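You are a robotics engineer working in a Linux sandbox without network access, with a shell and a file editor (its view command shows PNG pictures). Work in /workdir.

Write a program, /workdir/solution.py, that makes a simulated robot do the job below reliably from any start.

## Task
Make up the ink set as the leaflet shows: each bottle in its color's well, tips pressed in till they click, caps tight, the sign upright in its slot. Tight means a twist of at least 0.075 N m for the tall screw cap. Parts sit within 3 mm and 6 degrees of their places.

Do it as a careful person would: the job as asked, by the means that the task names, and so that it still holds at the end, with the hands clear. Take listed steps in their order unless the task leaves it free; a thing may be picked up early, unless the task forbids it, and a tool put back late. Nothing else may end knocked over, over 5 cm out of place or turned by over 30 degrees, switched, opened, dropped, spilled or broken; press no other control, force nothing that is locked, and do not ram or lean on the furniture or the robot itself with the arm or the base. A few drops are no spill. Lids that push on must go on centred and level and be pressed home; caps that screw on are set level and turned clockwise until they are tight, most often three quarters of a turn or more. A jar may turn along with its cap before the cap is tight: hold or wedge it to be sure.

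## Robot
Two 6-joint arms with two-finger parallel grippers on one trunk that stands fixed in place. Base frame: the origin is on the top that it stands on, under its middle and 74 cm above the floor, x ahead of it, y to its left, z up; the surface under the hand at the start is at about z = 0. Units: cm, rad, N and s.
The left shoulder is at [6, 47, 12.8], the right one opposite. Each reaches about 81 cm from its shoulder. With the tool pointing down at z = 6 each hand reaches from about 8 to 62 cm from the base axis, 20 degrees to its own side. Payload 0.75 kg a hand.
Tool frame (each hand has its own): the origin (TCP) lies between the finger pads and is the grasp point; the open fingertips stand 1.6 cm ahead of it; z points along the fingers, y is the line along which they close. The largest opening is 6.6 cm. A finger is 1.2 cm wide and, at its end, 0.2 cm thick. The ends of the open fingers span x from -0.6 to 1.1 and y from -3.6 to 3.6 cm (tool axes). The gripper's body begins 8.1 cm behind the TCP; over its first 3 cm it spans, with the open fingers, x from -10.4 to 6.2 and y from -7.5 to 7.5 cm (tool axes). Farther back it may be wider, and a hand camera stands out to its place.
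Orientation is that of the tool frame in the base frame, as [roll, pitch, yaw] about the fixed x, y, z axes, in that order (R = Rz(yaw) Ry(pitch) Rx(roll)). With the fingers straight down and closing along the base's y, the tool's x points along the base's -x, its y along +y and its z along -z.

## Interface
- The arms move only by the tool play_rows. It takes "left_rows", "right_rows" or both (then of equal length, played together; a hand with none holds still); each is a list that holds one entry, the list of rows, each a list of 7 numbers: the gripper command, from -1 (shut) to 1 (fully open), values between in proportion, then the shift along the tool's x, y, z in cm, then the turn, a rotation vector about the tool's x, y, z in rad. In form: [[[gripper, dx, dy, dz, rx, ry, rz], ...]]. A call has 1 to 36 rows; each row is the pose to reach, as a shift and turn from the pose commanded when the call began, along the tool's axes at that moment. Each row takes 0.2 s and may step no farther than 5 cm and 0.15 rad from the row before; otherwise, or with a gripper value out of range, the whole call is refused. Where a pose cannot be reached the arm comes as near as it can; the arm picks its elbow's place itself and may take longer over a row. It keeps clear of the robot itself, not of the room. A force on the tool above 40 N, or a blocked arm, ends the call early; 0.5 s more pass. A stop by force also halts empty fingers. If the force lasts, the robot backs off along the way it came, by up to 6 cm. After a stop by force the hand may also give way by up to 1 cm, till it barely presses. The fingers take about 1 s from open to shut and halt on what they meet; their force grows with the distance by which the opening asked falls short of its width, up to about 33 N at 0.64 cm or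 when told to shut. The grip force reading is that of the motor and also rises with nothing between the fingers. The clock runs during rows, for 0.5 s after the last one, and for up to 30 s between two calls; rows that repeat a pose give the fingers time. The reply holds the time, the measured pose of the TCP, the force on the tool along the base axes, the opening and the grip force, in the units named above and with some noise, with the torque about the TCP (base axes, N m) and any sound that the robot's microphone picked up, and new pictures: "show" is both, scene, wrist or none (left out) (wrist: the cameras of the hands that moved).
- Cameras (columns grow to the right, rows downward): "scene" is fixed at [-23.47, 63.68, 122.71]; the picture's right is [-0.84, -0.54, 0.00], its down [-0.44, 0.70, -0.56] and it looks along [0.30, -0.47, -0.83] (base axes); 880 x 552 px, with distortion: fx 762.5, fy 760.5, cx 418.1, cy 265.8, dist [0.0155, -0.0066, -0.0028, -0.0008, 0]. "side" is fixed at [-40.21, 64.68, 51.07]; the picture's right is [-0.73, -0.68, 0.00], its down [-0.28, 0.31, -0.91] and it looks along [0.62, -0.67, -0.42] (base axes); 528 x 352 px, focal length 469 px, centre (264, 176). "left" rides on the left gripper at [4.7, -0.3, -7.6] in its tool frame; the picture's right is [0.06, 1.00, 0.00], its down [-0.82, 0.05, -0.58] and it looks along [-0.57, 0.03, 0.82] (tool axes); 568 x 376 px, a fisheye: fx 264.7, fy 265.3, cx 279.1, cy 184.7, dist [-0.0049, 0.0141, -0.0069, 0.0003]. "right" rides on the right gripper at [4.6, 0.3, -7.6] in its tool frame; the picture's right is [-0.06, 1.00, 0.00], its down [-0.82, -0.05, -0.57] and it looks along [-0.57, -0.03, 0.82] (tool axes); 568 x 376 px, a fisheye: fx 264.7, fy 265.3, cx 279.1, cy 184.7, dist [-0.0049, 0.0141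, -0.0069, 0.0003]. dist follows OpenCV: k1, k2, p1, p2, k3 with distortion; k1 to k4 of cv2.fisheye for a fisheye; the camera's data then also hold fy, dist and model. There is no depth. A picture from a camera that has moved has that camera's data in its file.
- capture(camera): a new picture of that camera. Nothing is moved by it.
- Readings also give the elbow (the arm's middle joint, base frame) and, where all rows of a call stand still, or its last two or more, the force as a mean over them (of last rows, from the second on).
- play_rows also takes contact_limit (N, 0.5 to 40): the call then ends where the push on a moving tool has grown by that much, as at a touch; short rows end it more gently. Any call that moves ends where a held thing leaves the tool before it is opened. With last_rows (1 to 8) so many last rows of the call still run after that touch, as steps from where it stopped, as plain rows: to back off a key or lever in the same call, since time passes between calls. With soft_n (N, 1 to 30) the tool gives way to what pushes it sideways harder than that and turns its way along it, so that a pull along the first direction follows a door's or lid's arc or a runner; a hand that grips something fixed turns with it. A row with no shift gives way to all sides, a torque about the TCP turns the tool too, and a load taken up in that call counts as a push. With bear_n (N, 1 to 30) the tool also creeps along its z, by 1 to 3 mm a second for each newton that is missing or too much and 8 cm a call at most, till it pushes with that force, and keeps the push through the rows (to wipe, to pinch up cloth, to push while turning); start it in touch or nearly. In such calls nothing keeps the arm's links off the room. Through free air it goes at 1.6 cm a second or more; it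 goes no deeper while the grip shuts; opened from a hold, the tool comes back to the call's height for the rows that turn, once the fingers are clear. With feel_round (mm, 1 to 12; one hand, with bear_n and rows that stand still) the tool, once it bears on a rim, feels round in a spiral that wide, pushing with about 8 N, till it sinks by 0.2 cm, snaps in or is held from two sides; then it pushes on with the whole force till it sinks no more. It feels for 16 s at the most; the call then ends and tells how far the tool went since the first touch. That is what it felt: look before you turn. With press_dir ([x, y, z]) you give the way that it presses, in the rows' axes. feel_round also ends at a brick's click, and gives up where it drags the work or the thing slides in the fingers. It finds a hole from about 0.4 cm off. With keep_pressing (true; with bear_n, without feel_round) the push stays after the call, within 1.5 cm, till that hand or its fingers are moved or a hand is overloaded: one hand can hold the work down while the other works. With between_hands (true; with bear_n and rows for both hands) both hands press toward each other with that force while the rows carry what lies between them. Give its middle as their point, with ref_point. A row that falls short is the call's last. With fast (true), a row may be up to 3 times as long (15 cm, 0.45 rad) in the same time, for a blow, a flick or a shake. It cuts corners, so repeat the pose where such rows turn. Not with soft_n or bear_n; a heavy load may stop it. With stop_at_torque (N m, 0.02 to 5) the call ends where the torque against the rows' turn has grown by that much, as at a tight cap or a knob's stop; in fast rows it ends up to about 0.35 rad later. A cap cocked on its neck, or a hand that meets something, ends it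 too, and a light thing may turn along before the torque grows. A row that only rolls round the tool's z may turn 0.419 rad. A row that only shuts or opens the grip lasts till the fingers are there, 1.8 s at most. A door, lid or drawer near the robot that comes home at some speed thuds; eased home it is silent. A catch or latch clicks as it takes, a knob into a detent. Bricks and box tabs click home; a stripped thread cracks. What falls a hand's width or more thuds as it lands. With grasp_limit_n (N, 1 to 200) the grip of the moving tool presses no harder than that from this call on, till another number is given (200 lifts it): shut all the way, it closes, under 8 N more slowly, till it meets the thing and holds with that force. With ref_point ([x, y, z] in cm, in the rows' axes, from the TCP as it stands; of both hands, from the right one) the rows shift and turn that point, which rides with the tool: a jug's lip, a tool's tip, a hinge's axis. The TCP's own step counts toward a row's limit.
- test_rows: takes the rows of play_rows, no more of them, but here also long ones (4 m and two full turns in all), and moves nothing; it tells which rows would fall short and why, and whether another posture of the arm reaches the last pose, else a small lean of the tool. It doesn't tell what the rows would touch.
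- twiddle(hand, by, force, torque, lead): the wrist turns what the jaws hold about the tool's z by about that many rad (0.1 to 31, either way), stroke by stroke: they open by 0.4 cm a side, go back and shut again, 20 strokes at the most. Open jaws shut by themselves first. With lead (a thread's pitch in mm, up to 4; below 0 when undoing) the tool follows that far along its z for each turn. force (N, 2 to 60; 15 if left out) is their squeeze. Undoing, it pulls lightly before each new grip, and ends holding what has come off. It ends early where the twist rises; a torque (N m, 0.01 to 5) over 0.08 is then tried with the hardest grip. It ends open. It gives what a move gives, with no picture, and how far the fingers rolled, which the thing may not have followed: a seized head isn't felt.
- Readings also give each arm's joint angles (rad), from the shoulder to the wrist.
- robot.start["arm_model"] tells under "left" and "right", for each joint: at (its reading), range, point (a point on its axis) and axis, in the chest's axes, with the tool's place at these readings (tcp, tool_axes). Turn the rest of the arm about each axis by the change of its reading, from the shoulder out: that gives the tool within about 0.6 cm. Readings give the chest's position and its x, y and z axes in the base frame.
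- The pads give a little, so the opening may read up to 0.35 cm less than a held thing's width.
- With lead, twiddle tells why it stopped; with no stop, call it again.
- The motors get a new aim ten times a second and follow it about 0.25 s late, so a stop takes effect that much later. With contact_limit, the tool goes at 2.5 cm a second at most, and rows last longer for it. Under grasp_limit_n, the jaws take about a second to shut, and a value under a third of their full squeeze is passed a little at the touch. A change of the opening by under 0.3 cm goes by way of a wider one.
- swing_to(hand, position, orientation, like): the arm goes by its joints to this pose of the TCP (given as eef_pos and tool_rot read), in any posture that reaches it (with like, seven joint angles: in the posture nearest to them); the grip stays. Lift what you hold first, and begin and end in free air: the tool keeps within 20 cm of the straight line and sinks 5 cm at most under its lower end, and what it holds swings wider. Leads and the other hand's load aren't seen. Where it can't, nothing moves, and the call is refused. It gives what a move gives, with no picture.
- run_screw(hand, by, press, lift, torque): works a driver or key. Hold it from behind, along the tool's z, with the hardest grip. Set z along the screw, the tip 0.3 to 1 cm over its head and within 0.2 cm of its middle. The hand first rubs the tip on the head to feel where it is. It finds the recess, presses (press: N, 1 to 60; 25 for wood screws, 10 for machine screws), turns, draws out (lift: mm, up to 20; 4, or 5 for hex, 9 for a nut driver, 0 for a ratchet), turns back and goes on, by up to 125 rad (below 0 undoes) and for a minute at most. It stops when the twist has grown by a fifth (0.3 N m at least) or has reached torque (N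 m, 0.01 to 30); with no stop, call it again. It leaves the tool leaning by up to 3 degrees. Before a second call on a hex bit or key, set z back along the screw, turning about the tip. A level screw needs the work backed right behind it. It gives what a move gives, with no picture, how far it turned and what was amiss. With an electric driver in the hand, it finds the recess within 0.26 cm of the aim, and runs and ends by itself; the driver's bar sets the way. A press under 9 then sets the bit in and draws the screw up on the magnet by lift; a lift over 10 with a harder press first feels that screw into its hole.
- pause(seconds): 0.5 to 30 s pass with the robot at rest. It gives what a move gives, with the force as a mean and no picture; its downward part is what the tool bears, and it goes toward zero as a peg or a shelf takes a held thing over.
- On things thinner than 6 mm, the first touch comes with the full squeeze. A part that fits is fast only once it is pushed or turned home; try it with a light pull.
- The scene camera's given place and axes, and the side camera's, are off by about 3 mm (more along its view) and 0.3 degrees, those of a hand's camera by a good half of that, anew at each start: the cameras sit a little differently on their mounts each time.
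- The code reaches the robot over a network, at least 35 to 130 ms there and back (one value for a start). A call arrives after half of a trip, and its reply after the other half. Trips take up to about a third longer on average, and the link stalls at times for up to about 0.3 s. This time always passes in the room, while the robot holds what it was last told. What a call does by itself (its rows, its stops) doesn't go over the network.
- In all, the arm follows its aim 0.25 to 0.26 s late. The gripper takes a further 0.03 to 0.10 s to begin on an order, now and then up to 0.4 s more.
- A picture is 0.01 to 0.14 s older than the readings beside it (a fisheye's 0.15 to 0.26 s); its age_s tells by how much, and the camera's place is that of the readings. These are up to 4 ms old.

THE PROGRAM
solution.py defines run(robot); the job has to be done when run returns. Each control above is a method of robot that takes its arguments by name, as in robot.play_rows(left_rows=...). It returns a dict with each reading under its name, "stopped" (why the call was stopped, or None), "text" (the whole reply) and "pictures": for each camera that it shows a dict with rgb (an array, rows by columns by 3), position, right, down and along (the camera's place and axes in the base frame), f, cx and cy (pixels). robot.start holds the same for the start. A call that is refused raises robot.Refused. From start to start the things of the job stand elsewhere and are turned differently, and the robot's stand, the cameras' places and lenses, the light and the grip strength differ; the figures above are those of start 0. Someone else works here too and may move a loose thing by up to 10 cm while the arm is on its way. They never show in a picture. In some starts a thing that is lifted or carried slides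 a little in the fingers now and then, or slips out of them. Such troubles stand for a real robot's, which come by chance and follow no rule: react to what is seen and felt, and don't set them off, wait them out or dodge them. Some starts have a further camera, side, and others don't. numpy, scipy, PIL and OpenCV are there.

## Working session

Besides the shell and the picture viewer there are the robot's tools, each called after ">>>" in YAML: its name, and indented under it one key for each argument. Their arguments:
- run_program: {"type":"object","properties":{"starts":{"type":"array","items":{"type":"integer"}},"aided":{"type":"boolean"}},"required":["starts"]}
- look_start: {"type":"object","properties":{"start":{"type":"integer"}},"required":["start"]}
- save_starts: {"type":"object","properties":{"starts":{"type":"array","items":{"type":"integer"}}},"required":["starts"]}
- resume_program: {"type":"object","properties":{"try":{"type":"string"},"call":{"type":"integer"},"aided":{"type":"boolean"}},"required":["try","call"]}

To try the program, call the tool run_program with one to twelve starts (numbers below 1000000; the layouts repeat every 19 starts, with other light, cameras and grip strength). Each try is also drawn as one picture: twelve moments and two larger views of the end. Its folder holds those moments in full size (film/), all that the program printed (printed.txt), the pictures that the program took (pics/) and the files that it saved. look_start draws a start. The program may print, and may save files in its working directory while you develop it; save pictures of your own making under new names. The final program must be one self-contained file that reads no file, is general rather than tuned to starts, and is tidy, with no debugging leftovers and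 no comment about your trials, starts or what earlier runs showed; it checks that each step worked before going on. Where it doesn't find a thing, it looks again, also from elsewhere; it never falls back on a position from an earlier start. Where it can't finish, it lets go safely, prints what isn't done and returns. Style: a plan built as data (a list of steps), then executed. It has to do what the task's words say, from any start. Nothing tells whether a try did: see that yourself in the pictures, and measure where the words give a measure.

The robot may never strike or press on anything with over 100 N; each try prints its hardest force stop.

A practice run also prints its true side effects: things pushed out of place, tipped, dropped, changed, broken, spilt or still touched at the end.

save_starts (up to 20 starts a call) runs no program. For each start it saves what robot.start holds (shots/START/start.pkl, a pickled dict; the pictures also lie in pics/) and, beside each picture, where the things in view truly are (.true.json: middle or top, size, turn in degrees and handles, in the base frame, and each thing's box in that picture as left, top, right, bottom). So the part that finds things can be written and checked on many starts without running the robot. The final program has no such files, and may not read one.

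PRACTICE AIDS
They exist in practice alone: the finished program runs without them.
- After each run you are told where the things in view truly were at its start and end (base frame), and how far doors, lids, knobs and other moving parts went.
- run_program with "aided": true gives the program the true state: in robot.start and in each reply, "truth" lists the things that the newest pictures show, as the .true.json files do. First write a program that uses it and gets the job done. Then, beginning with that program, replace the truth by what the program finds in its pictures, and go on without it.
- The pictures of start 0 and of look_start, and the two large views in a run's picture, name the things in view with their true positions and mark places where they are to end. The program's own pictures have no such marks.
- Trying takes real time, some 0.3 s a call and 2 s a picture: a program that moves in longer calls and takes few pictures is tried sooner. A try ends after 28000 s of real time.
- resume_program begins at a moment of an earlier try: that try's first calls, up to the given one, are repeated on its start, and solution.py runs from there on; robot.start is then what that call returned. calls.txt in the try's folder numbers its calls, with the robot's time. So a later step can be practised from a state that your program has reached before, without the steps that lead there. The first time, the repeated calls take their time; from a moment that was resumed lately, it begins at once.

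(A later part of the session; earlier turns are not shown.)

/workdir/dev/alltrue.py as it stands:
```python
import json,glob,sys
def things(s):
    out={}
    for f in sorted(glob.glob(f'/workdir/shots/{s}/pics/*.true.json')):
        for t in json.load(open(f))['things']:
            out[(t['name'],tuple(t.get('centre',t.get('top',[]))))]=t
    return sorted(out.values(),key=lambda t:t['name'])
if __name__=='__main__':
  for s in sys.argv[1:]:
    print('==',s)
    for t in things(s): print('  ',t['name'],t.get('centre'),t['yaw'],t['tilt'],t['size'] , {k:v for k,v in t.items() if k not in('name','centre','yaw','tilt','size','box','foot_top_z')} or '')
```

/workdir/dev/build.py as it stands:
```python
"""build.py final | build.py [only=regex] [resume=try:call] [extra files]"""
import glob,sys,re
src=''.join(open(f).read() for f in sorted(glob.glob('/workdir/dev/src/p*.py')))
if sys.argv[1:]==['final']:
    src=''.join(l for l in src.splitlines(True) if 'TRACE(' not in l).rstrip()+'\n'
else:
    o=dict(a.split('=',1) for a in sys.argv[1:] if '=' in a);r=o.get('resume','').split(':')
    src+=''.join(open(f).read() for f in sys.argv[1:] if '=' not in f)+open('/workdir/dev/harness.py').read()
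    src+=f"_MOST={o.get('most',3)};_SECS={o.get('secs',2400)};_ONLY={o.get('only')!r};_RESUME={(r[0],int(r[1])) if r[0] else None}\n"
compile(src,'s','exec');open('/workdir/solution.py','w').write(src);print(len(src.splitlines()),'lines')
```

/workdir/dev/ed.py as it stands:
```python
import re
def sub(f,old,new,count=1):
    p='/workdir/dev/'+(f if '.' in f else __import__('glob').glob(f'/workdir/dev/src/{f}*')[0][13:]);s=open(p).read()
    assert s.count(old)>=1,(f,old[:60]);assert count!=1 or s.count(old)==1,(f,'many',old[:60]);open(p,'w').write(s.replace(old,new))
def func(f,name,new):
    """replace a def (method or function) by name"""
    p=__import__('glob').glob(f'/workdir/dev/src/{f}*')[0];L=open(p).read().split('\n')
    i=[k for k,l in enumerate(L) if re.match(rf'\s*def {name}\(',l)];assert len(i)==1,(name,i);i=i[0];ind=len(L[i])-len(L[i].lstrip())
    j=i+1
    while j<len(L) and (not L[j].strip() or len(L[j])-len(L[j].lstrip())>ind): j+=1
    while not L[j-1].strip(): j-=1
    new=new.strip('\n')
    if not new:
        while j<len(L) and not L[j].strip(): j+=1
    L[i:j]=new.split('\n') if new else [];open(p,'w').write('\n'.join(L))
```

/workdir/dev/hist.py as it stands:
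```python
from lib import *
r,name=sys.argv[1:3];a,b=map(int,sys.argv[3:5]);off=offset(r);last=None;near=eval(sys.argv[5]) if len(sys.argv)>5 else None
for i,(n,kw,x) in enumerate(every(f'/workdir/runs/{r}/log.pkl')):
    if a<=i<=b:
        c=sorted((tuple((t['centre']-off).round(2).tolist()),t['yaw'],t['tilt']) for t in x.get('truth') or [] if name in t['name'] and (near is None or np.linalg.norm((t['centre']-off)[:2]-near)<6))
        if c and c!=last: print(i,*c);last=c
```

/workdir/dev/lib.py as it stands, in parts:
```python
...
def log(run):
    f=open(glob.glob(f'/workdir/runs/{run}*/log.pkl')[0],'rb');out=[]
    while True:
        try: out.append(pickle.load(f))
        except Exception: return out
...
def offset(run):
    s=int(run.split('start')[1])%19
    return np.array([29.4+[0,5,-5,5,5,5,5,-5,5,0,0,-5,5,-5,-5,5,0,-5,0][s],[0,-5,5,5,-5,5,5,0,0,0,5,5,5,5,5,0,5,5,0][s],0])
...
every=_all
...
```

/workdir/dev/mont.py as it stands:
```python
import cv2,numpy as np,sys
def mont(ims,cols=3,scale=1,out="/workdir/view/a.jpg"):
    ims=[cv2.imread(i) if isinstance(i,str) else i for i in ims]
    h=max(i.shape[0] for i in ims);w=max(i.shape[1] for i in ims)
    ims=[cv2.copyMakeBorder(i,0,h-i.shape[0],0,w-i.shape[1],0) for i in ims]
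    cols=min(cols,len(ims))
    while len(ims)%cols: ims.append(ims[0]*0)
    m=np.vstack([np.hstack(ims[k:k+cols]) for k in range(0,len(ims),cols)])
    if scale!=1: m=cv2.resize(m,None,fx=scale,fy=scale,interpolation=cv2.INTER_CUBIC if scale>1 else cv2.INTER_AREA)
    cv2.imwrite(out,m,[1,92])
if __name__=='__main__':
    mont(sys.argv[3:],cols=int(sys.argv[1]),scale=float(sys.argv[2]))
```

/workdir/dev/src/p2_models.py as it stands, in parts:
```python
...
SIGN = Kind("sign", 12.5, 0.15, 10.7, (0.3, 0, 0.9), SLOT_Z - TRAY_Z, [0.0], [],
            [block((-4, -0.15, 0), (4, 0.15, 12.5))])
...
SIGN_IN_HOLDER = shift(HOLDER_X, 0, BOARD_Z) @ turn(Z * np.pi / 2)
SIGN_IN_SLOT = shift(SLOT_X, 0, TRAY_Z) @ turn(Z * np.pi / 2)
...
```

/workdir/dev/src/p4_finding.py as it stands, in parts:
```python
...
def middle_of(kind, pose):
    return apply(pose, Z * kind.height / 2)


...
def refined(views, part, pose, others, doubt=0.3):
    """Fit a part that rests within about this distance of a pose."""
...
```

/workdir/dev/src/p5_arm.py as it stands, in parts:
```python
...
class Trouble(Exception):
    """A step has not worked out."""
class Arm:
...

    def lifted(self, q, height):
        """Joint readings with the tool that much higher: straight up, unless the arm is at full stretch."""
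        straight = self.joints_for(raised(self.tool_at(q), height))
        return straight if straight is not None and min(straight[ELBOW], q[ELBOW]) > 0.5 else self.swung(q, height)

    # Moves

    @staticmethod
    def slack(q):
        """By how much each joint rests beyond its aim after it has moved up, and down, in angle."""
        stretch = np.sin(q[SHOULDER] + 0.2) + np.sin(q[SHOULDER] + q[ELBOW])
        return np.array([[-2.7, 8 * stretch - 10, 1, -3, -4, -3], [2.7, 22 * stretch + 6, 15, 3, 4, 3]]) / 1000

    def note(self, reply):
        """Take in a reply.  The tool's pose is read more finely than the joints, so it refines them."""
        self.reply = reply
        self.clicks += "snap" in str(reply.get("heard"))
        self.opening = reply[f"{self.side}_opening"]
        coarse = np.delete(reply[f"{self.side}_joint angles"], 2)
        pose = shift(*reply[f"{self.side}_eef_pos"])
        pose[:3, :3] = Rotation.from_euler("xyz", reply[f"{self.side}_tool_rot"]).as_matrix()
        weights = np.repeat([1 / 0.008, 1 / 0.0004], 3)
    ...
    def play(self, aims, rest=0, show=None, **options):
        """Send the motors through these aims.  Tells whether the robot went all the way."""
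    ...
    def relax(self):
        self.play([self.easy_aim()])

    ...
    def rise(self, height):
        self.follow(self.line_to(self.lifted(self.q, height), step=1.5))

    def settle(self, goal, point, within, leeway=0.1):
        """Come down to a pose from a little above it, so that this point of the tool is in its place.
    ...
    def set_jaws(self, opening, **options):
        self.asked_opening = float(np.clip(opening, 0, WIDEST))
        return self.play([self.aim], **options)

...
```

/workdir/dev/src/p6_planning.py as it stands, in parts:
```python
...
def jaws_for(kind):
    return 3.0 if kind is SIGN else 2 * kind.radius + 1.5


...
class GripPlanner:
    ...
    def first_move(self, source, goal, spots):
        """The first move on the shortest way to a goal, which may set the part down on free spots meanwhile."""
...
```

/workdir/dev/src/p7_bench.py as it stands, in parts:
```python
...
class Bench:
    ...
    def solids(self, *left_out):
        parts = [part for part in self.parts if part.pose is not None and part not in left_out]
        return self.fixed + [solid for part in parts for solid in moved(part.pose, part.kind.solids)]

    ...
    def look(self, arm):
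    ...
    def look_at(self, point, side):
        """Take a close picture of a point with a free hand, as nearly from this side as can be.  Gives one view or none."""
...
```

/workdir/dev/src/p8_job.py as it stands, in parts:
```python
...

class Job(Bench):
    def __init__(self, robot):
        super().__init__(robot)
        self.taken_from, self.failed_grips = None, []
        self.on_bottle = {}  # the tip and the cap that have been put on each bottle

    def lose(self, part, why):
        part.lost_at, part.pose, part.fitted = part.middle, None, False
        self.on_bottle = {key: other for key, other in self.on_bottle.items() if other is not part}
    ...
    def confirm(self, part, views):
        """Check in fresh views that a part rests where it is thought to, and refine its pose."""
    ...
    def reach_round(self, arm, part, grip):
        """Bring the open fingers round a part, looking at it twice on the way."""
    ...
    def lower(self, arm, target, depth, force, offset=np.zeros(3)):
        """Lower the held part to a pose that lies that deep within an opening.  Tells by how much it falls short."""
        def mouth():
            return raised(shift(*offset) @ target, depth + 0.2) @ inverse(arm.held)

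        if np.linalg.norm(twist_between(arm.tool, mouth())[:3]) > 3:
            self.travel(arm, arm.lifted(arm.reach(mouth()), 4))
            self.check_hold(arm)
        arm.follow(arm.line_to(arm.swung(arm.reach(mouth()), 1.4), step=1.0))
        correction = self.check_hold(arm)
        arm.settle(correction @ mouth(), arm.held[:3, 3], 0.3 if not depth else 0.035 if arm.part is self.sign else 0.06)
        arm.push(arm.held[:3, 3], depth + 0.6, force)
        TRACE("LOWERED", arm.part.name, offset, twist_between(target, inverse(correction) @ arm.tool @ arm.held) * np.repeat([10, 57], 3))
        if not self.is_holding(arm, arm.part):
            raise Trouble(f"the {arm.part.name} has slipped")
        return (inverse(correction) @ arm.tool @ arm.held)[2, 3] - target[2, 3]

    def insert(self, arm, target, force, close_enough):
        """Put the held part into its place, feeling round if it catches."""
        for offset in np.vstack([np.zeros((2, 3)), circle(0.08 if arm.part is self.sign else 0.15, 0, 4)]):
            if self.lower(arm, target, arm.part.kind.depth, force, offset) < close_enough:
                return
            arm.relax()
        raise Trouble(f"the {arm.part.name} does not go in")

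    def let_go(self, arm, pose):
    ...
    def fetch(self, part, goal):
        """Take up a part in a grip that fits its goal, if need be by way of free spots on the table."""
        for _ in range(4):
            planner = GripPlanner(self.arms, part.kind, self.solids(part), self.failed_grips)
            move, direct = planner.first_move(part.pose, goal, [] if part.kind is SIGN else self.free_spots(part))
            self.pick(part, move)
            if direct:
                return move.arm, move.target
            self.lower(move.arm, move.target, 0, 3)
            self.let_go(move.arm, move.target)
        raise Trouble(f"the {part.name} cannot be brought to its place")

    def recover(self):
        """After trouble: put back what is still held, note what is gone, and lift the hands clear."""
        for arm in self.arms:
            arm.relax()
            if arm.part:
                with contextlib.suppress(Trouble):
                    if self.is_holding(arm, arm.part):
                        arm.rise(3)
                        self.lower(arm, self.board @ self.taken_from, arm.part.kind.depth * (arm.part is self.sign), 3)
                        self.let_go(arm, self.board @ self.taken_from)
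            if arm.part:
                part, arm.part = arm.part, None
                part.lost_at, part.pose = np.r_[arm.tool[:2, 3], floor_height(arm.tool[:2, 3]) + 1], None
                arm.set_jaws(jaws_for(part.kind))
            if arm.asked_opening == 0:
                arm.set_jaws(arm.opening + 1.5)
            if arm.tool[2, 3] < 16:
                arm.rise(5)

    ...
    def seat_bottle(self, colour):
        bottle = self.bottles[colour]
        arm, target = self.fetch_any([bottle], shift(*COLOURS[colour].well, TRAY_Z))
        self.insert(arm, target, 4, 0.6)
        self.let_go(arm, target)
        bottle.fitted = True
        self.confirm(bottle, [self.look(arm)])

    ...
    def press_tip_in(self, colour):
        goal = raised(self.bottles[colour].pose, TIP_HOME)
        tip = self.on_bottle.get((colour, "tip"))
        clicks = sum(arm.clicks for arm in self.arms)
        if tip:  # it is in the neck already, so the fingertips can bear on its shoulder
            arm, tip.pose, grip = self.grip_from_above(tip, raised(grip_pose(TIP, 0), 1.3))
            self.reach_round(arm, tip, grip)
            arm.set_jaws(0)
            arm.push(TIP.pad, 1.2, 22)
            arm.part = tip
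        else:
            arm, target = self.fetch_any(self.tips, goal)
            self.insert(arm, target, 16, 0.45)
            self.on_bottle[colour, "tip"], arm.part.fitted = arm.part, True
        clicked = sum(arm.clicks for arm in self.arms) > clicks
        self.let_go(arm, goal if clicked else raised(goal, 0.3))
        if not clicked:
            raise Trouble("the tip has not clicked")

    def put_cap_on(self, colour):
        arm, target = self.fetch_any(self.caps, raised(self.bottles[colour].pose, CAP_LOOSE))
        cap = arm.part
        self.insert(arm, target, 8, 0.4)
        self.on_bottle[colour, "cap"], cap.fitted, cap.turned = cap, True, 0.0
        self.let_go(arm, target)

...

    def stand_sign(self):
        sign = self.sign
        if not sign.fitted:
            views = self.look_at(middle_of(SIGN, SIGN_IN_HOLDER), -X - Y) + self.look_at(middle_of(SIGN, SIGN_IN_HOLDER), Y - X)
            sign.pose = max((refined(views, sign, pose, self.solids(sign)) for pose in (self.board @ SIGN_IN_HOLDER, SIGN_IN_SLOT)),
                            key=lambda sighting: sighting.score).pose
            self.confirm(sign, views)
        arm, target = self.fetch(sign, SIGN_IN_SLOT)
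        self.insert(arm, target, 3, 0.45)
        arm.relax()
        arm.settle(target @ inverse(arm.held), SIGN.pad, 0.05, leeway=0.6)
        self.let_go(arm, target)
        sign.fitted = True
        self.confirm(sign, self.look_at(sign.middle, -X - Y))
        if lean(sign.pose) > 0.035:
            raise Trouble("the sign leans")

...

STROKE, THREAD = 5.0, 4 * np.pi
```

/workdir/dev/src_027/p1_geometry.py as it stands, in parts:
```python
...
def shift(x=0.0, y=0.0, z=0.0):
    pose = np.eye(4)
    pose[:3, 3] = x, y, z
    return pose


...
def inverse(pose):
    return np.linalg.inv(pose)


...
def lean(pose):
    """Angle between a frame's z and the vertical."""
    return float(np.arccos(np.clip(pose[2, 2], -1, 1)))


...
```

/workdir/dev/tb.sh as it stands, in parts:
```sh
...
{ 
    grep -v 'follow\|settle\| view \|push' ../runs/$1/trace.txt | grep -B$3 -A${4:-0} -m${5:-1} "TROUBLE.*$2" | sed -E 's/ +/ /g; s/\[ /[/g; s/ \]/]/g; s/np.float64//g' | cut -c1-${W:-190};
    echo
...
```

```bash
cd /workdir/dev && W=200 ./tr 027_start60 812 828 'view|travel' | sed 's/np.float64//g'; python3 hist.py 027_start60 sign 800 945; cat > t17.py <<'E'
from lib import *
r=sys.argv[1];a,b=map(int,sys.argv[2:4]);side=sys.argv[4]
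for i,(n,kw,x) in enumerate(every(f'/workdir/runs/{r}/log.pkl')):
    if a<=i<=b and 'left_opening' in x: print(i,*[x[f'{side}_{k}'] for k in('eef_pos','tool_rot','wrist_force','wrist_torque','opening')],[((t['centre']-offset(r)).round(1).tolist(),t['tilt']) for t in x.get('truth') or [] if sys.argv[5] in t['name']])
E

```

```text
[812 1367s] follow left 1 [1.74 0.11 5.25 -4.76 -2.42 0.76] [-0.56 0.49 -2.03]
[812 1367s] settle [0.42 -1.08 1.64 -0.71 0.19 0.36] 0.9
[813 1368s] follow left 1 [-0.47 1.15 4.84 2.46 -5.82 2.08] [0.06 -0.18 -1.91]
[813 1368s] settle [0.37 0.18 3.3 -0.46 0.07 0.07] 0.5
[814 1369s] follow left 1 [1.3 -0.8 5.32 -1.63 -4.5 1.94] [-0.49 0.02 -1.3]
[814 1369s] settle [0.84 -0.56 4.75 -0.64 0.09 0.01] 0.3
[815 1369s] push 0.4 N 1.9 [0.56 1.55 10.04 3.14 -4.38 -1.27] [7.34 0.66] [4.0, -5.1, 3.8] 0.19
[816 1370s] push 0.63 N 5.6 [3.85 1.28 15.83 -8.89 -7.89 3.58] [7.31 0.75] [-3.0, 1.5, -0.1] 0.19
[816 1370s] LOWERED sign [0. 0. 0.] [-2.83 3.28 1.71 1.39 0.01 0.03]
[817 1371s] settle [2.82 -1.66 0.17 -1.49 -0.06 -0.15] 3.3
[818 1372s] follow left 1 [-0.28 -2.66 6.44 2.22 -2.3 -2.77] [-0.86 0.56 -0.59]
[818 1372s] settle [0.89 -0.57 0.09 -0.98 0.58 -0.31] 1.1
[819 1373s] follow left 1 [-0.06 -0.82 1.94 -2.1 0.87 0.42] [-0.18 0.71 -0.38]
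[819 1373s] settle [0.25 -0.66 0.23 -0.95 0.78 -0.38] 0.7
[820 1374s] follow left 1 [-0.77 -0.21 0.82 -0.51 1.09 0.38] [0.07 0.6 -0.25]
[820 1374s] settle [-0.07 -0.61 0.22 -0.84 0.78 -0.49] 0.6
[823 1378s] follow left 4 [-0.01 -10.17 14.3 -3.77 1.62 2.04] [-2.07 2.95 0.15]
[824 1382s] follow left 16 [0.79 -2.48 9.75 -1.7 -9.62 -0.72] [0. 0.16 -2.32]
[825 1387s] follow right 21 [-1.04 7.45 -4.35 0.66 5.05 -2.16] [0.94 0.08 -2.98]
[826 1388s] confirm sign 0.64 0.64 6 [0.1 0.9 -0.36 0.04 -4.91 -0.36] err[1.2 -1.1 0.1] tilt 5/4 
[826 1388s] TROUBLE the sign leans
[828 1390s] STEP sign in its slot cpu 135
[828 1390s] PICK sign left tilt -15 cost 2.77 [7.02 0.09 9.41] U -> [7.55 0. 3.22] U
800 ((7.8, 0.2, 14.6), -90.0, 0)
801 ((7.7, 0.2, 14.7), -90.0, 0)
802 ((7.7, 0.2, 14.8), -90.0, 0)
803 ((7.7, 0.2, 14.9), -90.0, 0)
804 ((7.6, 0.0, 12.1), -90.0, 1)
806 ((7.4, -0.1, 12.2), -90.0, 1)
808 ((7.4, -0.1, 12.3), -90.0, 1)
809 ((7.4, 0.2, 11.3), -91.0, 1)
810 ((7.6, 0.2, 11.2), -90.0, 1)
811 ((7.5, 0.1, 10.8), -90.0, 1)
812 ((7.5, 0.3, 10.6), -91.0, 1)
813 ((7.5, 0.1, 10.4), -90.0, 1)
814 ((7.4, 0.2, 10.3), -90.0, 1)
815 ((7.3, 0.2, 9.9), -90.0, 1)
816 ((7.3, 0.3, 9.6), -90.0, 1)
817 ((7.3, 0.3, 9.5), -90.0, 1)
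818 ((7.4, 0.2, 9.4), -90.0, 0)
819 ((7.5, 0.2, 9.5), -90.0, 0)
820 ((7.5, 0.2, 9.5), -90.0, 1)
821 ((7.4, 0.2, 9.4), -90.0, 0)
822 ((6.9, 0.2, 9.4), -90.0, 4)
841 ((7.0, 0.2, 9.4), -90.0, 4)
842 ((7.0, 0.3, 14.5), -90.0, 4)
843 ((7.5, 0.2, 14.5), -90.0, 0)
845 ((7.6, 0.2, 14.5), -90.0, 0)
848 ((7.4, 0.1, 11.9), -90.0, 1)
850 ((7.4, 0.1, 12.0), -90.0, 1)
852 ((7.4, 0.1, 12.2), -90.0, 1)
853 ((7.4, 0.1, 11.3), -90.0, 1)
854 ((7.3, 0.2, 10.8), -90.0, 0)
855 ((7.6, 0.1, 10.8), -90.0, 1)
856 ((7.3, 0.2, 10.7), -90.0, 0)
857 ((7.5, 0.2, 10.7), -90.0, 1)
858 ((7.6, 0.1, 10.6), -91.0, 1)
860 ((7.5, 0.1, 10.6), -91.0, 1)
861 ((7.2, 0.3, 11.7), -90.0, 1)
862 ((7.2, 0.3, 11.8), -90.0, 1)
863 ((7.3, 0.3, 12.1), -90.0, 1)
864 ((7.3, 0.3, 12.2), -90.0, 1)
865 ((7.3, 0.3, 12.4), -90.0, 1)
866 ((7.7, 0.2, 11.7), -90.0, 1)
867 ((7.6, 0.1, 11.5), -90.0, 1)
868 ((7.6, 0.3, 11.1), -90.0, 0)
869 ((7.6, 0.2, 10.7), -90.0, 0)
871 ((7.5, 0.2, 10.5), -90.0, 1)
872 ((7.5, 0.3, 10.5), -90.0, 1)
874 ((7.6, 0.2, 10.2), -90.0, 2)
875 ((7.6, 0.2, 9.8), -90.0, 2)
876 ((7.6, 0.1, 9.5), -90.0, 2)
879 ((7.7, 0.1, 9.6), -90.0, 3)
880 ((7.5, 0.2, 10.0), -90.0, 2)
881 ((7.5, 0.2, 9.9), -90.0, 2)
883 ((7.4, 0.2, 9.9), -90.0, 1)
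884 ((7.5, 0.2, 10.3), -90.0, 1)
885 ((6.9, 0.3, 9.4), -90.0, 4)
902 ((6.9, 0.3, 14.3), -90.0, 6)
903 ((7.3, 0.2, 14.6), -90.0, 0)
905 ((7.4, 0.2, 14.7), -90.0, 0)
907 ((7.4, 0.2, 14.6), -90.0, 0)
908 ((7.5, 0.2, 11.7), -90.0, 1)
909 ((7.5, 0.2, 11.8), -90.0, 1)
910 ((7.5, 0.3, 11.9), -90.0, 1)
912 ((7.5, 0.3, 12.1), -90.0, 1)
913 ((7.6, 0.2, 11.0), -90.0, 1)
914 ((7.7, 0.1, 10.8), -90.0, 1)
915 ((7.5, 0.1, 10.6), -90.0, 0)
916 ((7.5, 0.1, 10.6), -90.0, 1)
917 ((7.6, 0.1, 10.6), -90.0, 1)
920 ((7.8, 0.0, 12.0), -90.0, 1)
921 ((7.8, 0.0, 12.2), -90.0, 2)
922 ((7.7, -0.1, 12.5), -90.0, 2)
923 ((7.7, -0.1, 12.6), -90.0, 2)
924 ((7.7, -0.1, 12.8), -90.0, 2)
925 ((7.5, 0.3, 12.2), -90.0, 1)
926 ((7.4, 0.4, 11.4), -90.0, 0)
927 ((7.5, 0.3, 10.9), -90.0, 1)
928 ((7.7, 0.1, 10.9), -90.0, 0)
929 ((7.5, 0.3, 10.7), -90.0, 1)
932 ((7.5, 0.3, 10.6), -90.0, 1)
933 ((7.5, 0.2, 10.6), -90.0, 1)
934 ((7.5, 0.2, 10.0), -90.0, 1)
935 ((7.5, 0.2, 9.9), -90.0, 1)
936 ((7.5, 0.1, 9.9), -90.0, 1)
937 ((7.5, 0.2, 9.9), -90.0, 1)
938 ((7.4, 0.2, 9.9), -90.0, 1)
940 ((7.4, 0.3, 9.9), -90.0, 1)
941 ((7.5, 0.3, 9.8), -90.0, 1)
943 ((7.4, 0.3, 9.5), -89.0, 0)
```

```bash
cd /workdir/dev && cat > e14.py <<'E'
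from ed import *
sub('p8','''        return (inverse(correction) @ arm.tool @ arm.held)[2, 3] - target[2, 3]
''','''        short = (inverse(correction) @ arm.tool @ arm.held)[2, 3] - target[2, 3]
        arm.relax()
        return short
''')
sub('p8','''                return
            arm.relax()
        raise Trouble(f"the {arm.part.name} does not go in")''','''                return
        raise Trouble(f"the {arm.part.name} does not go in")''')
func('p8','let_go','''
    @staticmethod
    def let_go(arm, part, pose):
        arm.set_jaws(jaws_for(part.kind))
        arm.part, part.pose = None, pose
        arm.rise(part.kind.height - part.kind.grip + 3)
''')
sub('p8','self.let_go(move.arm, move.target)','self.let_go(move.arm, part, move.target)')
sub('p8','self.let_go(arm, self.board @ self.taken_from)','self.let_go(arm, arm.part, self.board @ self.taken_from)')
sub('p8','''        self.let_go(arm, target)
        bottle.fitted''','''        self.let_go(arm, bottle, target)
        bottle.fitted''')
sub('p8','''            arm.part = tip
''','''            arm.relax()
''')
sub('p8','''            self.insert(arm, target, 16, 0.45)
            self.on_bottle[colour, "tip"], arm.part.fitted = arm.part, True
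''','''            tip = arm.part
            self.insert(arm, target, 16, 0.45)
            self.on_bottle[colour, "tip"], tip.fitted = tip, True
''')
sub('p8','self.let_go(arm, goal if','self.let_go(arm, tip, goal if')
sub('p8','''cap, True, 0.0
        self.let_go(arm, target)''','''cap, True, 0.0
        self.let_go(arm, cap, target)''')
func('p8','stand_sign','''
    def slot_sign(self):
        sign, middle = self.sign, middle_of(SIGN, SIGN_IN_HOLDER)
        views = self.look_at(middle, -X - Y) + self.look_at(middle, Y - X)
        found = [refined(views, sign, pose, self.solids(sign)) for pose in (self.board @ SIGN_IN_HOLDER, SIGN_IN_SLOT)]
        sign.pose = max(found, key=lambda sighting: sighting.score).pose
        self.confirm(sign, views)
        arm, target = self.fetch(sign, SIGN_IN_SLOT)
        self.insert(arm, target, 3, 0.45)
        arm.part, sign.pose, sign.fitted = None, target, True
        return arm, inverse(arm.held)

    def stand_sign(self):
        """Put the sign into its slot, and let it come to rest upright between slightly parted fingers."""
        sign = self.sign
        if sign.fitted:
            move, _ = GripPlanner(self.arms, SIGN, self.solids(sign), []).first_move(sign.pose, SIGN_IN_SLOT, [])
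            arm, grip = move.arm, move.grip
            self.reach_round(arm, sign, grip)
        else:
            arm, grip = self.slot_sign()
        arm.set_jaws(2 * SIGN.radius + 0.22)
        correction = arm.tool @ arm.mount @ inverse(self.look(arm).pose)
        away_from_lean = shift(-sign.pose[0, 2])
        arm.settle(correction @ away_from_lean @ SIGN_IN_SLOT @ grip, SIGN.pad, 0.05, leeway=0.6)
        arm.play([], rest=4)
        self.let_go(arm, sign, SIGN_IN_SLOT)
        self.confirm(sign, self.look_at(sign.middle, -X - Y))
        if lean(sign.pose) > 0.035:
            raise Trouble("the sign leans")
''')
sub('p8','''

STROKE, THREAD = 5.0, 4 * np.pi
''','')
sub('p8','''class Job(Bench):''','''STROKE, THREAD = 5.0, 4 * np.pi  # how far a cap turns in one grip, and in all


class Job(Bench):''')
E
python3 e14.py; tail -5 src/p8*; python3 build.py most=8 secs=3200
```

```text
            raise Trouble("the sign leans")

    def clear_hands(self):
        for arm in self.arms:
            self.go_home(arm)
1819 lines
```

>>> run_program:
  starts: [76,77,78,80,81,89,94,83]
  aided: true

```text
start 76: the program ran to its end; ended at 3110 s after 1249 calls; force stops 3, the hardest at 40 N; side effects: none; picture: runs/028_start76/film.png
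truly, at the start (base frame, cm): square red bottle middle [6.7, 27.1, 1.4], turned -142.0 degrees; square orange bottle middle [32.2, 17.0, 4.3], turned 25.0 degrees; square yellow bottle middle [14.8, 12.3, 4.3], turned 62.0 degrees; square green bottle middle [41.6, 13.0, 4.3], turned -118.0 degrees; square blue bottle middle [32.1, 34.8, 3.1], turned 109.0 degrees; square purple bottle middle [18.7, 5.6, 4.3], turned -162.0 degrees; rainbow sign middle [43.7, 0.0, 7.5], turned -90.0 degrees; dropper tip middle [52.4, -30.7, 0.7], turned -84.0 degrees; tall screw cap middle [27.8, -35.3, 1.2], turned 179.0 degrees; dropper tip middle [38.4, -26.9, 2.8], turned 88.0 degrees; tall screw cap middle [15.2, 0.4, 3.3], turned 111.0 degrees; dropper tip middle [16.3, -13.9, 2.8], turned -81.0 degrees; tall screw cap middle [17.8, -35.1, 1.2], turned 11.0 degrees; dropper tip middle [13.7, 7.8, 2.8], turned 30.0 degrees; tall screw cap middle [43.8, -14.2, 3.3], turned -12.0 degrees; dropper tip middle [41.9, -34.3, 1.6], turned -55.0 degrees
truly, at the end (base frame, cm): square red bottle middle [26.0, 7.0, 6.3], turned 179.0 degrees; square orange bottle middle [26.0, 0.0, 6.3], turned -2.0 degrees; square yellow bottle middle [26.0, -7.0, 6.3], turned 90.0 degrees; square green bottle middle [32.8, 7.0, 6.3], turned 179.0 degrees; square blue bottle middle [32.8, 0.0, 6.3], turned 89.0 degrees; square purple bottle middle [32.9, -7.0, 6.3], turned -90.0 degrees; rainbow sign middle [43.5, 0.0, 7.4], turned -90.0 degrees; tall screw cap middle [26.0, -7.0, 10.8], turned 28.0 degrees; tall screw cap middle [32.8, 7.0, 10.3], turned 132.0 degrees; tall screw cap middle [32.9, -7.0, 10.8], turned -149.0 degrees; tall screw cap middle [26.0, 7.0, 10.3], turned 9.0 degrees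; tall screw cap middle [32.8, 0.0, 10.3], turned -13.0 degrees; tall screw cap middle [26.0, 0.0, 10.3], turned 118.0 degrees; ink stand middle [30.1, 0.0, 3.0], turned -90.0 degrees; ink parts board middle [30.0, 0.0, 1.3], turned -90.0 degrees
purple cap tight: the cap is not as it was
purple cap tight: the right arm was stopped on its way
purple cap tight: the right arm was stopped on its way
purple cap tight: the cap is not as it was
purple cap tight: the right arm was stopped on its way
Not done: purple cap tight
yellow cap tight: the cap is not as it was
yellow cap tight: no cap is to be found
yellow cap tight: no cap is to be found
ABORTED
real 2852 cpu 658 calls 1249

start 77: the program ran to its end; ended at 1251 s after 771 calls; force stops 0; side effects: none; picture: runs/028_start77/film.png
truly, at the start (base frame, cm): square red bottle middle [33.2, 15.9, 4.3], turned 170.0 degrees; square orange bottle middle [44.4, 9.5, 4.3], turned -19.0 degrees; square yellow bottle middle [21.4, 9.0, 4.3], turned -119.0 degrees; square green bottle middle [32.8, 29.3, 3.1], turned -123.0 degrees; square blue bottle middle [46.0, 30.8, 1.4], turned 174.0 degrees; square purple bottle middle [12.0, 17.2, 1.4], turned 73.0 degrees; rainbow sign middle [48.7, -5.0, 7.5], turned -90.0 degrees; dropper tip middle [27.3, -33.4, 2.8], turned 166.0 degrees; tall screw cap middle [22.1, -7.0, 3.3], turned 83.0 degrees; dropper tip middle [51.1, -24.9, 2.8], turned -91.0 degrees; tall screw cap middle [13.6, -26.1, 2.1], turned -79.0 degrees; dropper tip middle [32.1, -32.2, 2.8], turned 150.0 degrees; tall screw cap middle [50.1, -29.7, 3.3], turned -47.0 degrees; dropper tip middle [20.4, -19.8, 2.8], turned 160.0 degrees; tall screw cap middle [31.8, -21.5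, 3.3], turned 10.0 degrees; dropper tip middle [45.6, -41.3, 0.7], turned -180.0 degrees
truly, at the end (base frame, cm): square red bottle middle [31.0, 2.0, 6.3], turned 88.0 degrees; square orange bottle middle [31.0, -5.0, 6.3], turned -92.0 degrees; square yellow bottle middle [31.0, -12.0, 6.3], turned -90.0 degrees; square green bottle middle [37.8, 2.0, 6.3], turned 179.0 degrees; square blue bottle middle [37.8, -5.0, 6.3], turned -91.0 degrees; square purple bottle middle [37.8, -12.0, 6.3], turned 88.0 degrees; rainbow sign middle [42.0, -5.0, 9.5], turned -90.0 degrees; dropper tip middle [37.8, -12.0, 10.3], turned -174.0 degrees; tall screw cap middle [37.8, 2.0, 10.3], turned 58.0 degrees; dropper tip middle [37.8, -5.0, 10.3], turned -114.0 degrees; tall screw cap middle [37.8, -5.0, 10.3], turned -101.0 degrees; dropper tip middle [31.0, -5.0, 10.3], turned -165.0 degrees; tall screw cap middle [37.8, -12.0, 10.3], turned -71.0 degrees; dropper tip middle [31.0, 2.0, 10.3], turned -135.0 degrees; tall screw cap middle [31.0, 2.0, 10.3], turned 53.0 degrees; tall screw cap middle [31.0, -12.0, 10.3], turned 91.0 degrees
real 1411 cpu 134 calls 771

start 78: the program ran to its end; ended at 702 s after 443 calls; force stops 0; side effects: none; picture: runs/028_start78/film.png
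truly, at the start (base frame, cm): square red bottle middle [30.8, 22.0, 4.3], turned 106.0 degrees; square orange bottle middle [5.9, 26.2, 3.1], turned -32.0 degrees; square yellow bottle middle [19.4, 39.2, 3.1], turned 119.0 degrees; square green bottle middle [12.9, 31.6, 4.3], turned -64.0 degrees; square blue bottle middle [27.4, 36.1, 4.3], turned 91.0 degrees; square purple bottle middle [31.4, 40.7, 3.1], turned -156.0 degrees; rainbow sign middle [38.7, 5.0, 7.5], turned -90.0 degrees; dropper tip middle [36.4, -7.5, 2.8], turned 88.0 degrees; tall screw cap middle [19.5, -29.8, 1.2], turned -2.0 degrees; dropper tip middle [35.6, -28.2, 1.6], turned -105.0 degrees; tall screw cap middle [45.5, -19.6, 1.2], turned 80.0 degrees; dropper tip middle [4.0, -25.7, 0.8], turned 91.0 degrees; tall screw cap middle [35.1, -14.8, 3.3], turned -41.0 degrees; dropper tip middle [10.2, 5.6, 2.8], turned -17.0 degrees; tall screw cap middle [5.3, -18.8, 2.1], turned -75.0 degrees; dropper tip middle [13.1, -5.2, 2.8], turned -145.0 degrees
truly, at the end (base frame, cm): square red bottle middle [20.9, 12.0, 6.3], turned 90.0 degrees; square orange bottle middle [21.0, 5.0, 6.3], turned -1.0 degrees; square yellow bottle middle [21.0, -2.0, 6.3], turned -90.0 degrees; square green bottle middle [27.8, 12.0, 6.3], turned -90.0 degrees; square blue bottle middle [27.8, 5.0, 6.3], turned 0.0 degrees; square purple bottle middle [27.8, -2.0, 6.3], turned 90.0 degrees; rainbow sign middle [38.5, 5.0, 7.4], turned -90.0 degrees; dropper tip middle [27.8, 5.0, 10.3], turned 111.0 degrees; tall screw cap middle [19.5, -29.8, 1.2], turned -2.0 degrees; dropper tip middle [35.6, -28.2, 1.6], turned -105.0 degrees; tall screw cap middle [45.5, -19.6, 1.2], turned 80.0 degrees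; dropper tip middle [4.0, -25.7, 0.8], turned 91.0 degrees; tall screw cap middle [35.1, -14.8, 3.3], turned -41.0 degrees; dropper tip middle [27.8, 12.0, 10.3], turned 50.0 degrees; tall screw cap middle [5.3, -18.8, 2.1], turned -75.0 degrees; dropper tip middle [20.9, 12.0, 10.3], turned -75.0 degrees
yellow bottle in its well: the yellow bottle does not go in
purple tip clicked in: the right hand has no clear way
purple tip clicked in: the right hand has no clear way
purple tip clicked in: the right hand has no clear way
purple tip clicked in: the right hand has no clear way
purple tip clicked in: the right hand has no clear way
Not done: purple tip clicked in
yellow tip clicked in: the right hand has no clear way
yellow tip clicked in: the right hand has no clear way
ABORTED
real 851 cpu 129 calls 443

start 80: the program ran to its end; ended at 1308 s after 850 calls; force stops 0; side effects: none; picture: runs/028_start80/film.png
truly, at the start (base frame, cm): square red bottle middle [21.0, 9.9, 4.3], turned -4.0 degrees; square orange bottle middle [46.2, 13.0, 4.3], turned -145.0 degrees; square yellow bottle middle [29.8, 15.0, 4.3], turned -109.0 degrees; square green bottle middle [21.2, 1.1, 4.3], turned -33.0 degrees; square blue bottle middle [24.7, 29.9, 3.1], turned -66.0 degrees; square purple bottle middle [36.3, 18.1, 4.3], turned -134.0 degrees; rainbow sign middle [48.7, -5.0, 7.5], turned -90.0 degrees; dropper tip middle [15.9, -36.8, 1.6], turned 62.0 degrees; tall screw cap middle [19.2, -13.7, 3.3], turned 149.0 degrees; dropper tip middle [49.7, -31.2, 2.8], turned -1.0 degrees; tall screw cap middle [44.0, -42.6, 2.1], turned 84.0 degrees; dropper tip middle [21.1, -7.8, 2.8], turned -51.0 degrees; tall screw cap middle [14.4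, -21.9, 1.2], turned -89.0 degrees; dropper tip middle [20.0, -4.6, 2.8], turned -95.0 degrees; tall screw cap middle [16.7, -27.8, 2.1], turned -33.0 degrees; dropper tip middle [39.0, -34.8, 2.8], turned -90.0 degrees
truly, at the end (base frame, cm): square red bottle middle [30.9, 2.4, 6.3], turned -2.0 degrees; square orange bottle middle [30.9, -4.6, 6.3], turned 178.0 degrees; square yellow bottle middle [30.9, -11.6, 6.3], turned -92.0 degrees; square green bottle middle [37.7, 2.4, 6.3], turned -91.0 degrees; square blue bottle middle [37.7, -4.6, 6.3], turned 88.0 degrees; square purple bottle middle [37.7, -11.6, 6.3], turned -92.0 degrees; rainbow sign middle [41.9, -4.6, 9.5], turned -90.0 degrees; tall screw cap middle [37.7, 2.4, 10.3], turned 178.0 degrees; tall screw cap middle [30.9, -11.6, 10.3], turned 108.0 degrees; tall screw cap middle [37.7, -4.6, 10.3], turned 180.0 degrees; tall screw cap middle [30.9, -4.6, 10.3], turned -35.0 degrees; tall screw cap middle [30.9, 2.4, 10.3], turned 93.0 degrees; tall screw cap middle [37.7, -11.6, 10.3], turned 28.0 degrees
green cap tight: the cap is not as it was
real 1486 cpu 122 calls 850

start 81: the program ran to its end; ended at 1255 s after 767 calls; force stops 0; side effects: none; picture: runs/028_start81/film.png
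truly, at the start (base frame, cm): square red bottle middle [49.8, 22.0, 4.3], turned 36.0 degrees; square orange bottle middle [18.4, 16.4, 4.3], turned -32.0 degrees; square yellow bottle middle [48.9, 34.2, 4.3], turned 106.0 degrees; square green bottle middle [21.7, 29.8, 4.3], turned -43.0 degrees; square blue bottle middle [50.3, -8.9, 4.3], turned 17.0 degrees; square purple bottle middle [47.0, 27.7, 4.3], turned 0.0 degrees; rainbow sign middle [48.7, 5.0, 7.5], turned -90.0 degrees; dropper tip middle [19.6, -29.3, 1.6], turned -32.0 degrees; tall screw cap middle [44.2, -28.2, 2.1], turned 73.0 degrees; dropper tip middle [14.7, -24.2, 0.7], turned -89.0 degrees; tall screw cap middle [21.1, 10.8, 3.3], turned -105.0 degrees; dropper tip middle [30.4, -8.7, 2.8], turned -176.0 degrees; tall screw cap middle [46.4, -4.2, 3.3], turned -114.0 degrees; dropper tip middle [18.7, -0.4, 2.8], turned 76.0 degrees; tall screw cap middle [36.1, -28.6, 2.1], turned 9.0 degrees; dropper tip middle [43.7, -13.1, 2.8], turned -177.0 degrees
truly, at the end (base frame, cm): square red bottle middle [31.0, 12.0, 6.3], turned -1.0 degrees; square orange bottle middle [31.0, 5.0, 6.3], turned -90.0 degrees; square yellow bottle middle [31.0, -2.0, 6.3], turned -1.0 degrees; square green bottle middle [37.8, 12.0, 6.3], turned -91.0 degrees; square blue bottle middle [37.8, 5.0, 6.3], turned 88.0 degrees; square purple bottle middle [37.8, -2.0, 6.3], turned -91.0 degrees; rainbow sign middle [42.0, 5.0, 9.5], turned -90.0 degrees; tall screw cap middle [31.0, 5.0, 10.3], turned 95.0 degrees; dropper tip middle [37.8, -2.1, 10.3], turned -159.0 degrees; tall screw cap middle [37.8, 12.0, 10.3], turned -39.0 degrees; tall screw cap middle [31.0, 12.0, 10.3], turned -137.0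 degrees; tall screw cap middle [37.8, -2.0, 10.3], turned 30.0 degrees; tall screw cap middle [37.8, 5.0, 10.3], turned -178.0 degrees; tall screw cap middle [31.0, -2.0, 10.3], turned -178.0 degrees
real 1388 cpu 134 calls 767

start 89: the program ran to its end; ended at 1359 s after 804 calls; force stops 0; side effects: none; picture: runs/028_start89/film.png
truly, at the start (base frame, cm): square red bottle middle [30.9, 38.6, 3.1], turned 164.0 degrees; square orange bottle middle [38.8, 19.0, 4.3], turned -93.0 degrees; square yellow bottle middle [31.5, 29.9, 4.3], turned -139.0 degrees; square green bottle middle [10.4, 25.0, 4.3], turned -113.0 degrees; square blue bottle middle [4.4, 29.9, 1.4], turned -175.0 degrees; square purple bottle middle [19.0, 22.3, 4.3], turned 134.0 degrees; rainbow sign middle [38.7, 5.0, 7.5], turned -90.0 degrees; dropper tip middle [10.3, 17.2, 2.8], turned 155.0 degrees; tall screw cap middle [16.3, -11.5, 3.3], turned -19.0 degrees; dropper tip middle [40.2, -22.5, 2.8], turned -102.0 degrees; tall screw cap middle [39.4, 14.4, 3.3], turned -49.0 degrees; dropper tip middle [34.5, -17.8, 2.8], turned -77.0 degrees; tall screw cap middle [4.5, -17.7, 1.2], turned -90.0 degrees; dropper tip middle [8.4, 10.9, 2.8], turned 21.0 degrees; tall screw cap middle [36.0, -32.2, 2.1], turned -102.0 degrees; dropper tip middle [35.7, -13.4, 2.8], turned 64.0 degrees
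truly, at the end (base frame, cm): square red bottle middle [21.0, 12.0, 6.3], turned 88.0 degrees; square orange bottle middle [21.0, 5.0, 6.3], turned 88.0 degrees; square yellow bottle middle [21.0, -2.0, 6.3], turned 178.0 degrees; square green bottle middle [27.8, 12.1, 6.3], turned -91.0 degrees; square blue bottle middle [27.8, 5.0, 6.3], turned 179.0 degrees; square purple bottle middle [27.8, -2.0, 6.3], turned 89.0 degrees; rainbow sign middle [32.0, 5.0, 9.5], turned -90.0 degrees; tall screw cap middle [27.8, 5.0, 10.3], turned 25.0 degrees; tall screw cap middle [27.8, 12.1, 10.3], turned -72.0 degrees; tall screw cap middle [21.0, 5.0, 10.3], turned -106.0 degrees; tall screw cap middle [21.0, -2.0, 10.3], turned -58.0 degrees; tall screw cap middle [21.0, 12.0, 10.3], turned -135.0 degrees; tall screw cap middle [27.8, -2.0, 10.3], turned 9.0 degrees
green cap tight: the cap is not as it was
real 1507 cpu 130 calls 804

start 94: the program ran to its end; ended at 507 s after 267 calls; force stops 0; side effects: none; picture: runs/028_start94/film.png
truly, at the start (base frame, cm): square red bottle middle [9.0, 28.6, 1.4], turned 170.0 degrees; square orange bottle middle [21.3, 36.3, 1.4], turned -99.0 degrees; square yellow bottle middle [6.9, 14.1, 1.4], turned -3.0 degrees; square green bottle middle [20.2, 18.1, 4.3], turned -30.0 degrees; square blue bottle middle [26.1, 34.6, 3.1], turned 164.0 degrees; square purple bottle middle [33.1, 23.3, 4.3], turned -54.0 degrees; rainbow sign middle [43.7, 0.0, 7.5], turned -90.0 degrees; dropper tip middle [40.3, -17.7, 2.8], turned -18.0 degrees; tall screw cap middle [50.3, -29.6, 1.2], turned 90.0 degrees; dropper tip middle [15.9, 6.6, 2.8], turned 35.0 degrees; tall screw cap middle [15.6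, -33.9, 2.1], turned 42.0 degrees; dropper tip middle [32.5, -29.7, 2.8], turned -59.0 degrees; tall screw cap middle [43.5, -29.8, 3.3], turned -20.0 degrees; dropper tip middle [44.1, -20.8, 2.8], turned -115.0 degrees; tall screw cap middle [15.8, -9.9, 3.3], turned 95.0 degrees; dropper tip middle [16.5, -1.4, 2.8], turned -30.0 degrees
truly, at the end (base frame, cm): square red bottle middle [9.0, 28.6, 1.4], turned 170.0 degrees; square orange bottle middle [25.9, 0.1, 6.3], turned 0.0 degrees; square yellow bottle middle [6.9, 14.1, 1.4], turned -3.0 degrees; square green bottle middle [32.7, 7.1, 6.3], turned -90.0 degrees; square blue bottle middle [32.6, 0.1, 6.3], turned 90.0 degrees; square purple bottle middle [32.7, -6.9, 6.3], turned -91.0 degrees; rainbow sign middle [43.6, 0.0, 7.4], turned -90.0 degrees; dropper tip middle [40.3, -17.7, 2.8], turned -18.0 degrees; tall screw cap middle [50.3, -29.6, 1.2], turned 90.0 degrees; dropper tip middle [15.9, 6.6, 2.8], turned 35.0 degrees; tall screw cap middle [15.6, -33.9, 2.1], turned 42.0 degrees; dropper tip middle [32.5, -29.7, 2.8], turned -59.0 degrees; tall screw cap middle [43.5, -29.8, 3.3], turned -20.0 degrees; dropper tip middle [44.1, -20.8, 2.8], turned -115.0 degrees; tall screw cap middle [15.8, -9.9, 3.3], turned 95.0 degrees; dropper tip middle [16.5, -1.4, 2.8], turned -30.0 degrees
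red bottle in its well: the left arm was stopped on its way
red bottle in its well: the left arm was stopped on its way
red bottle in its well: the left arm was stopped on its way
red bottle in its well: the left arm was stopped on its way
red bottle in its well: the left arm was stopped on its way
Not done: red bottle in its well
orange bottle in its well: the left arm was stopped on its way
yellow bottle in its well: the left hand has no clear way
yellow bottle in its well: the left hand has no clear way
ABORTED
real 659 cpu 113 calls 267

start 83: the program ran to its end; ended at 1267 s after 753 calls; force stops 0; side effects: none; picture: runs/028_start83/film.png
truly, at the start (base frame, cm): square red bottle middle [9.8, 22.5, 4.3], turned 90.0 degrees; square orange bottle middle [13.7, -7.6, 4.3], turned 5.0 degrees; square yellow bottle middle [29.2, 18.3, 4.3], turned 46.0 degrees; square green bottle middle [11.5, 17.7, 4.3], turned 36.0 degrees; square blue bottle middle [41.6, 26.3, 4.3], turned 158.0 degrees; square purple bottle middle [10.5, 28.5, 4.3], turned 55.0 degrees; rainbow sign middle [38.7, 0.0, 7.5], turned -90.0 degrees; dropper tip middle [42.9, -27.6, 1.6], turned -166.0 degrees; tall screw cap middle [35.1, -36.6, 2.1], turned 161.0 degrees; dropper tip middle [18.7, -36.4, 1.6], turned 14.0 degrees; tall screw cap middle [15.4, -17.5, 3.3], turned -107.0 degrees; dropper tip middle [3.5, -29.1, 0.7], turned 16.0 degrees; tall screw cap middle [21.1, -30.9, 3.3], turned -175.0 degrees; dropper tip middle [9.2, -19.0, 2.8], turned 13.0 degrees; tall screw cap middle [4.3, -20.9, 2.1], turned -95.0 degrees; dropper tip middle [10.9, 5.1, 2.8], turned 10.0 degrees
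truly, at the end (base frame, cm): square red bottle middle [21.0, 7.1, 6.3], turned 88.0 degrees; square orange bottle middle [21.0, 0.1, 6.3], turned 88.0 degrees; square yellow bottle middle [21.0, -6.9, 6.3], turned -2.0 degrees; square green bottle middle [27.8, 7.1, 6.3], turned -2.0 degrees; square blue bottle middle [27.8, 0.1, 6.3], turned 179.0 degrees; square purple bottle middle [27.8, -6.9, 6.3], turned 178.0 degrees; rainbow sign middle [32.0, 0.1, 9.5], turned -90.0 degrees; tall screw cap middle [27.8, -6.9, 10.3], turned -156.0 degrees; tall screw cap middle [21.0, 7.1, 10.3], turned -154.0 degrees; dropper tip middle [27.8, -6.9, 10.3], turned 154.0 degrees; tall screw cap middle [21.0, 0.1, 10.3], turned 161.0 degrees; tall screw cap middle [27.8, 0.1, 10.3], turned -140.0 degrees; dropper tip middle [27.8, 7.1, 10.3], turned 54.0 degrees; tall screw cap middle [21.0, -6.9, 10.3], turned 10.0 degrees; dropper tip middle [21.0, 7.1, 10.3], turned -76.0 degrees; tall screw cap middle [27.8, 7.1, 10.3], turned -105.0 degrees
real 1438 cpu 136 calls 753
```

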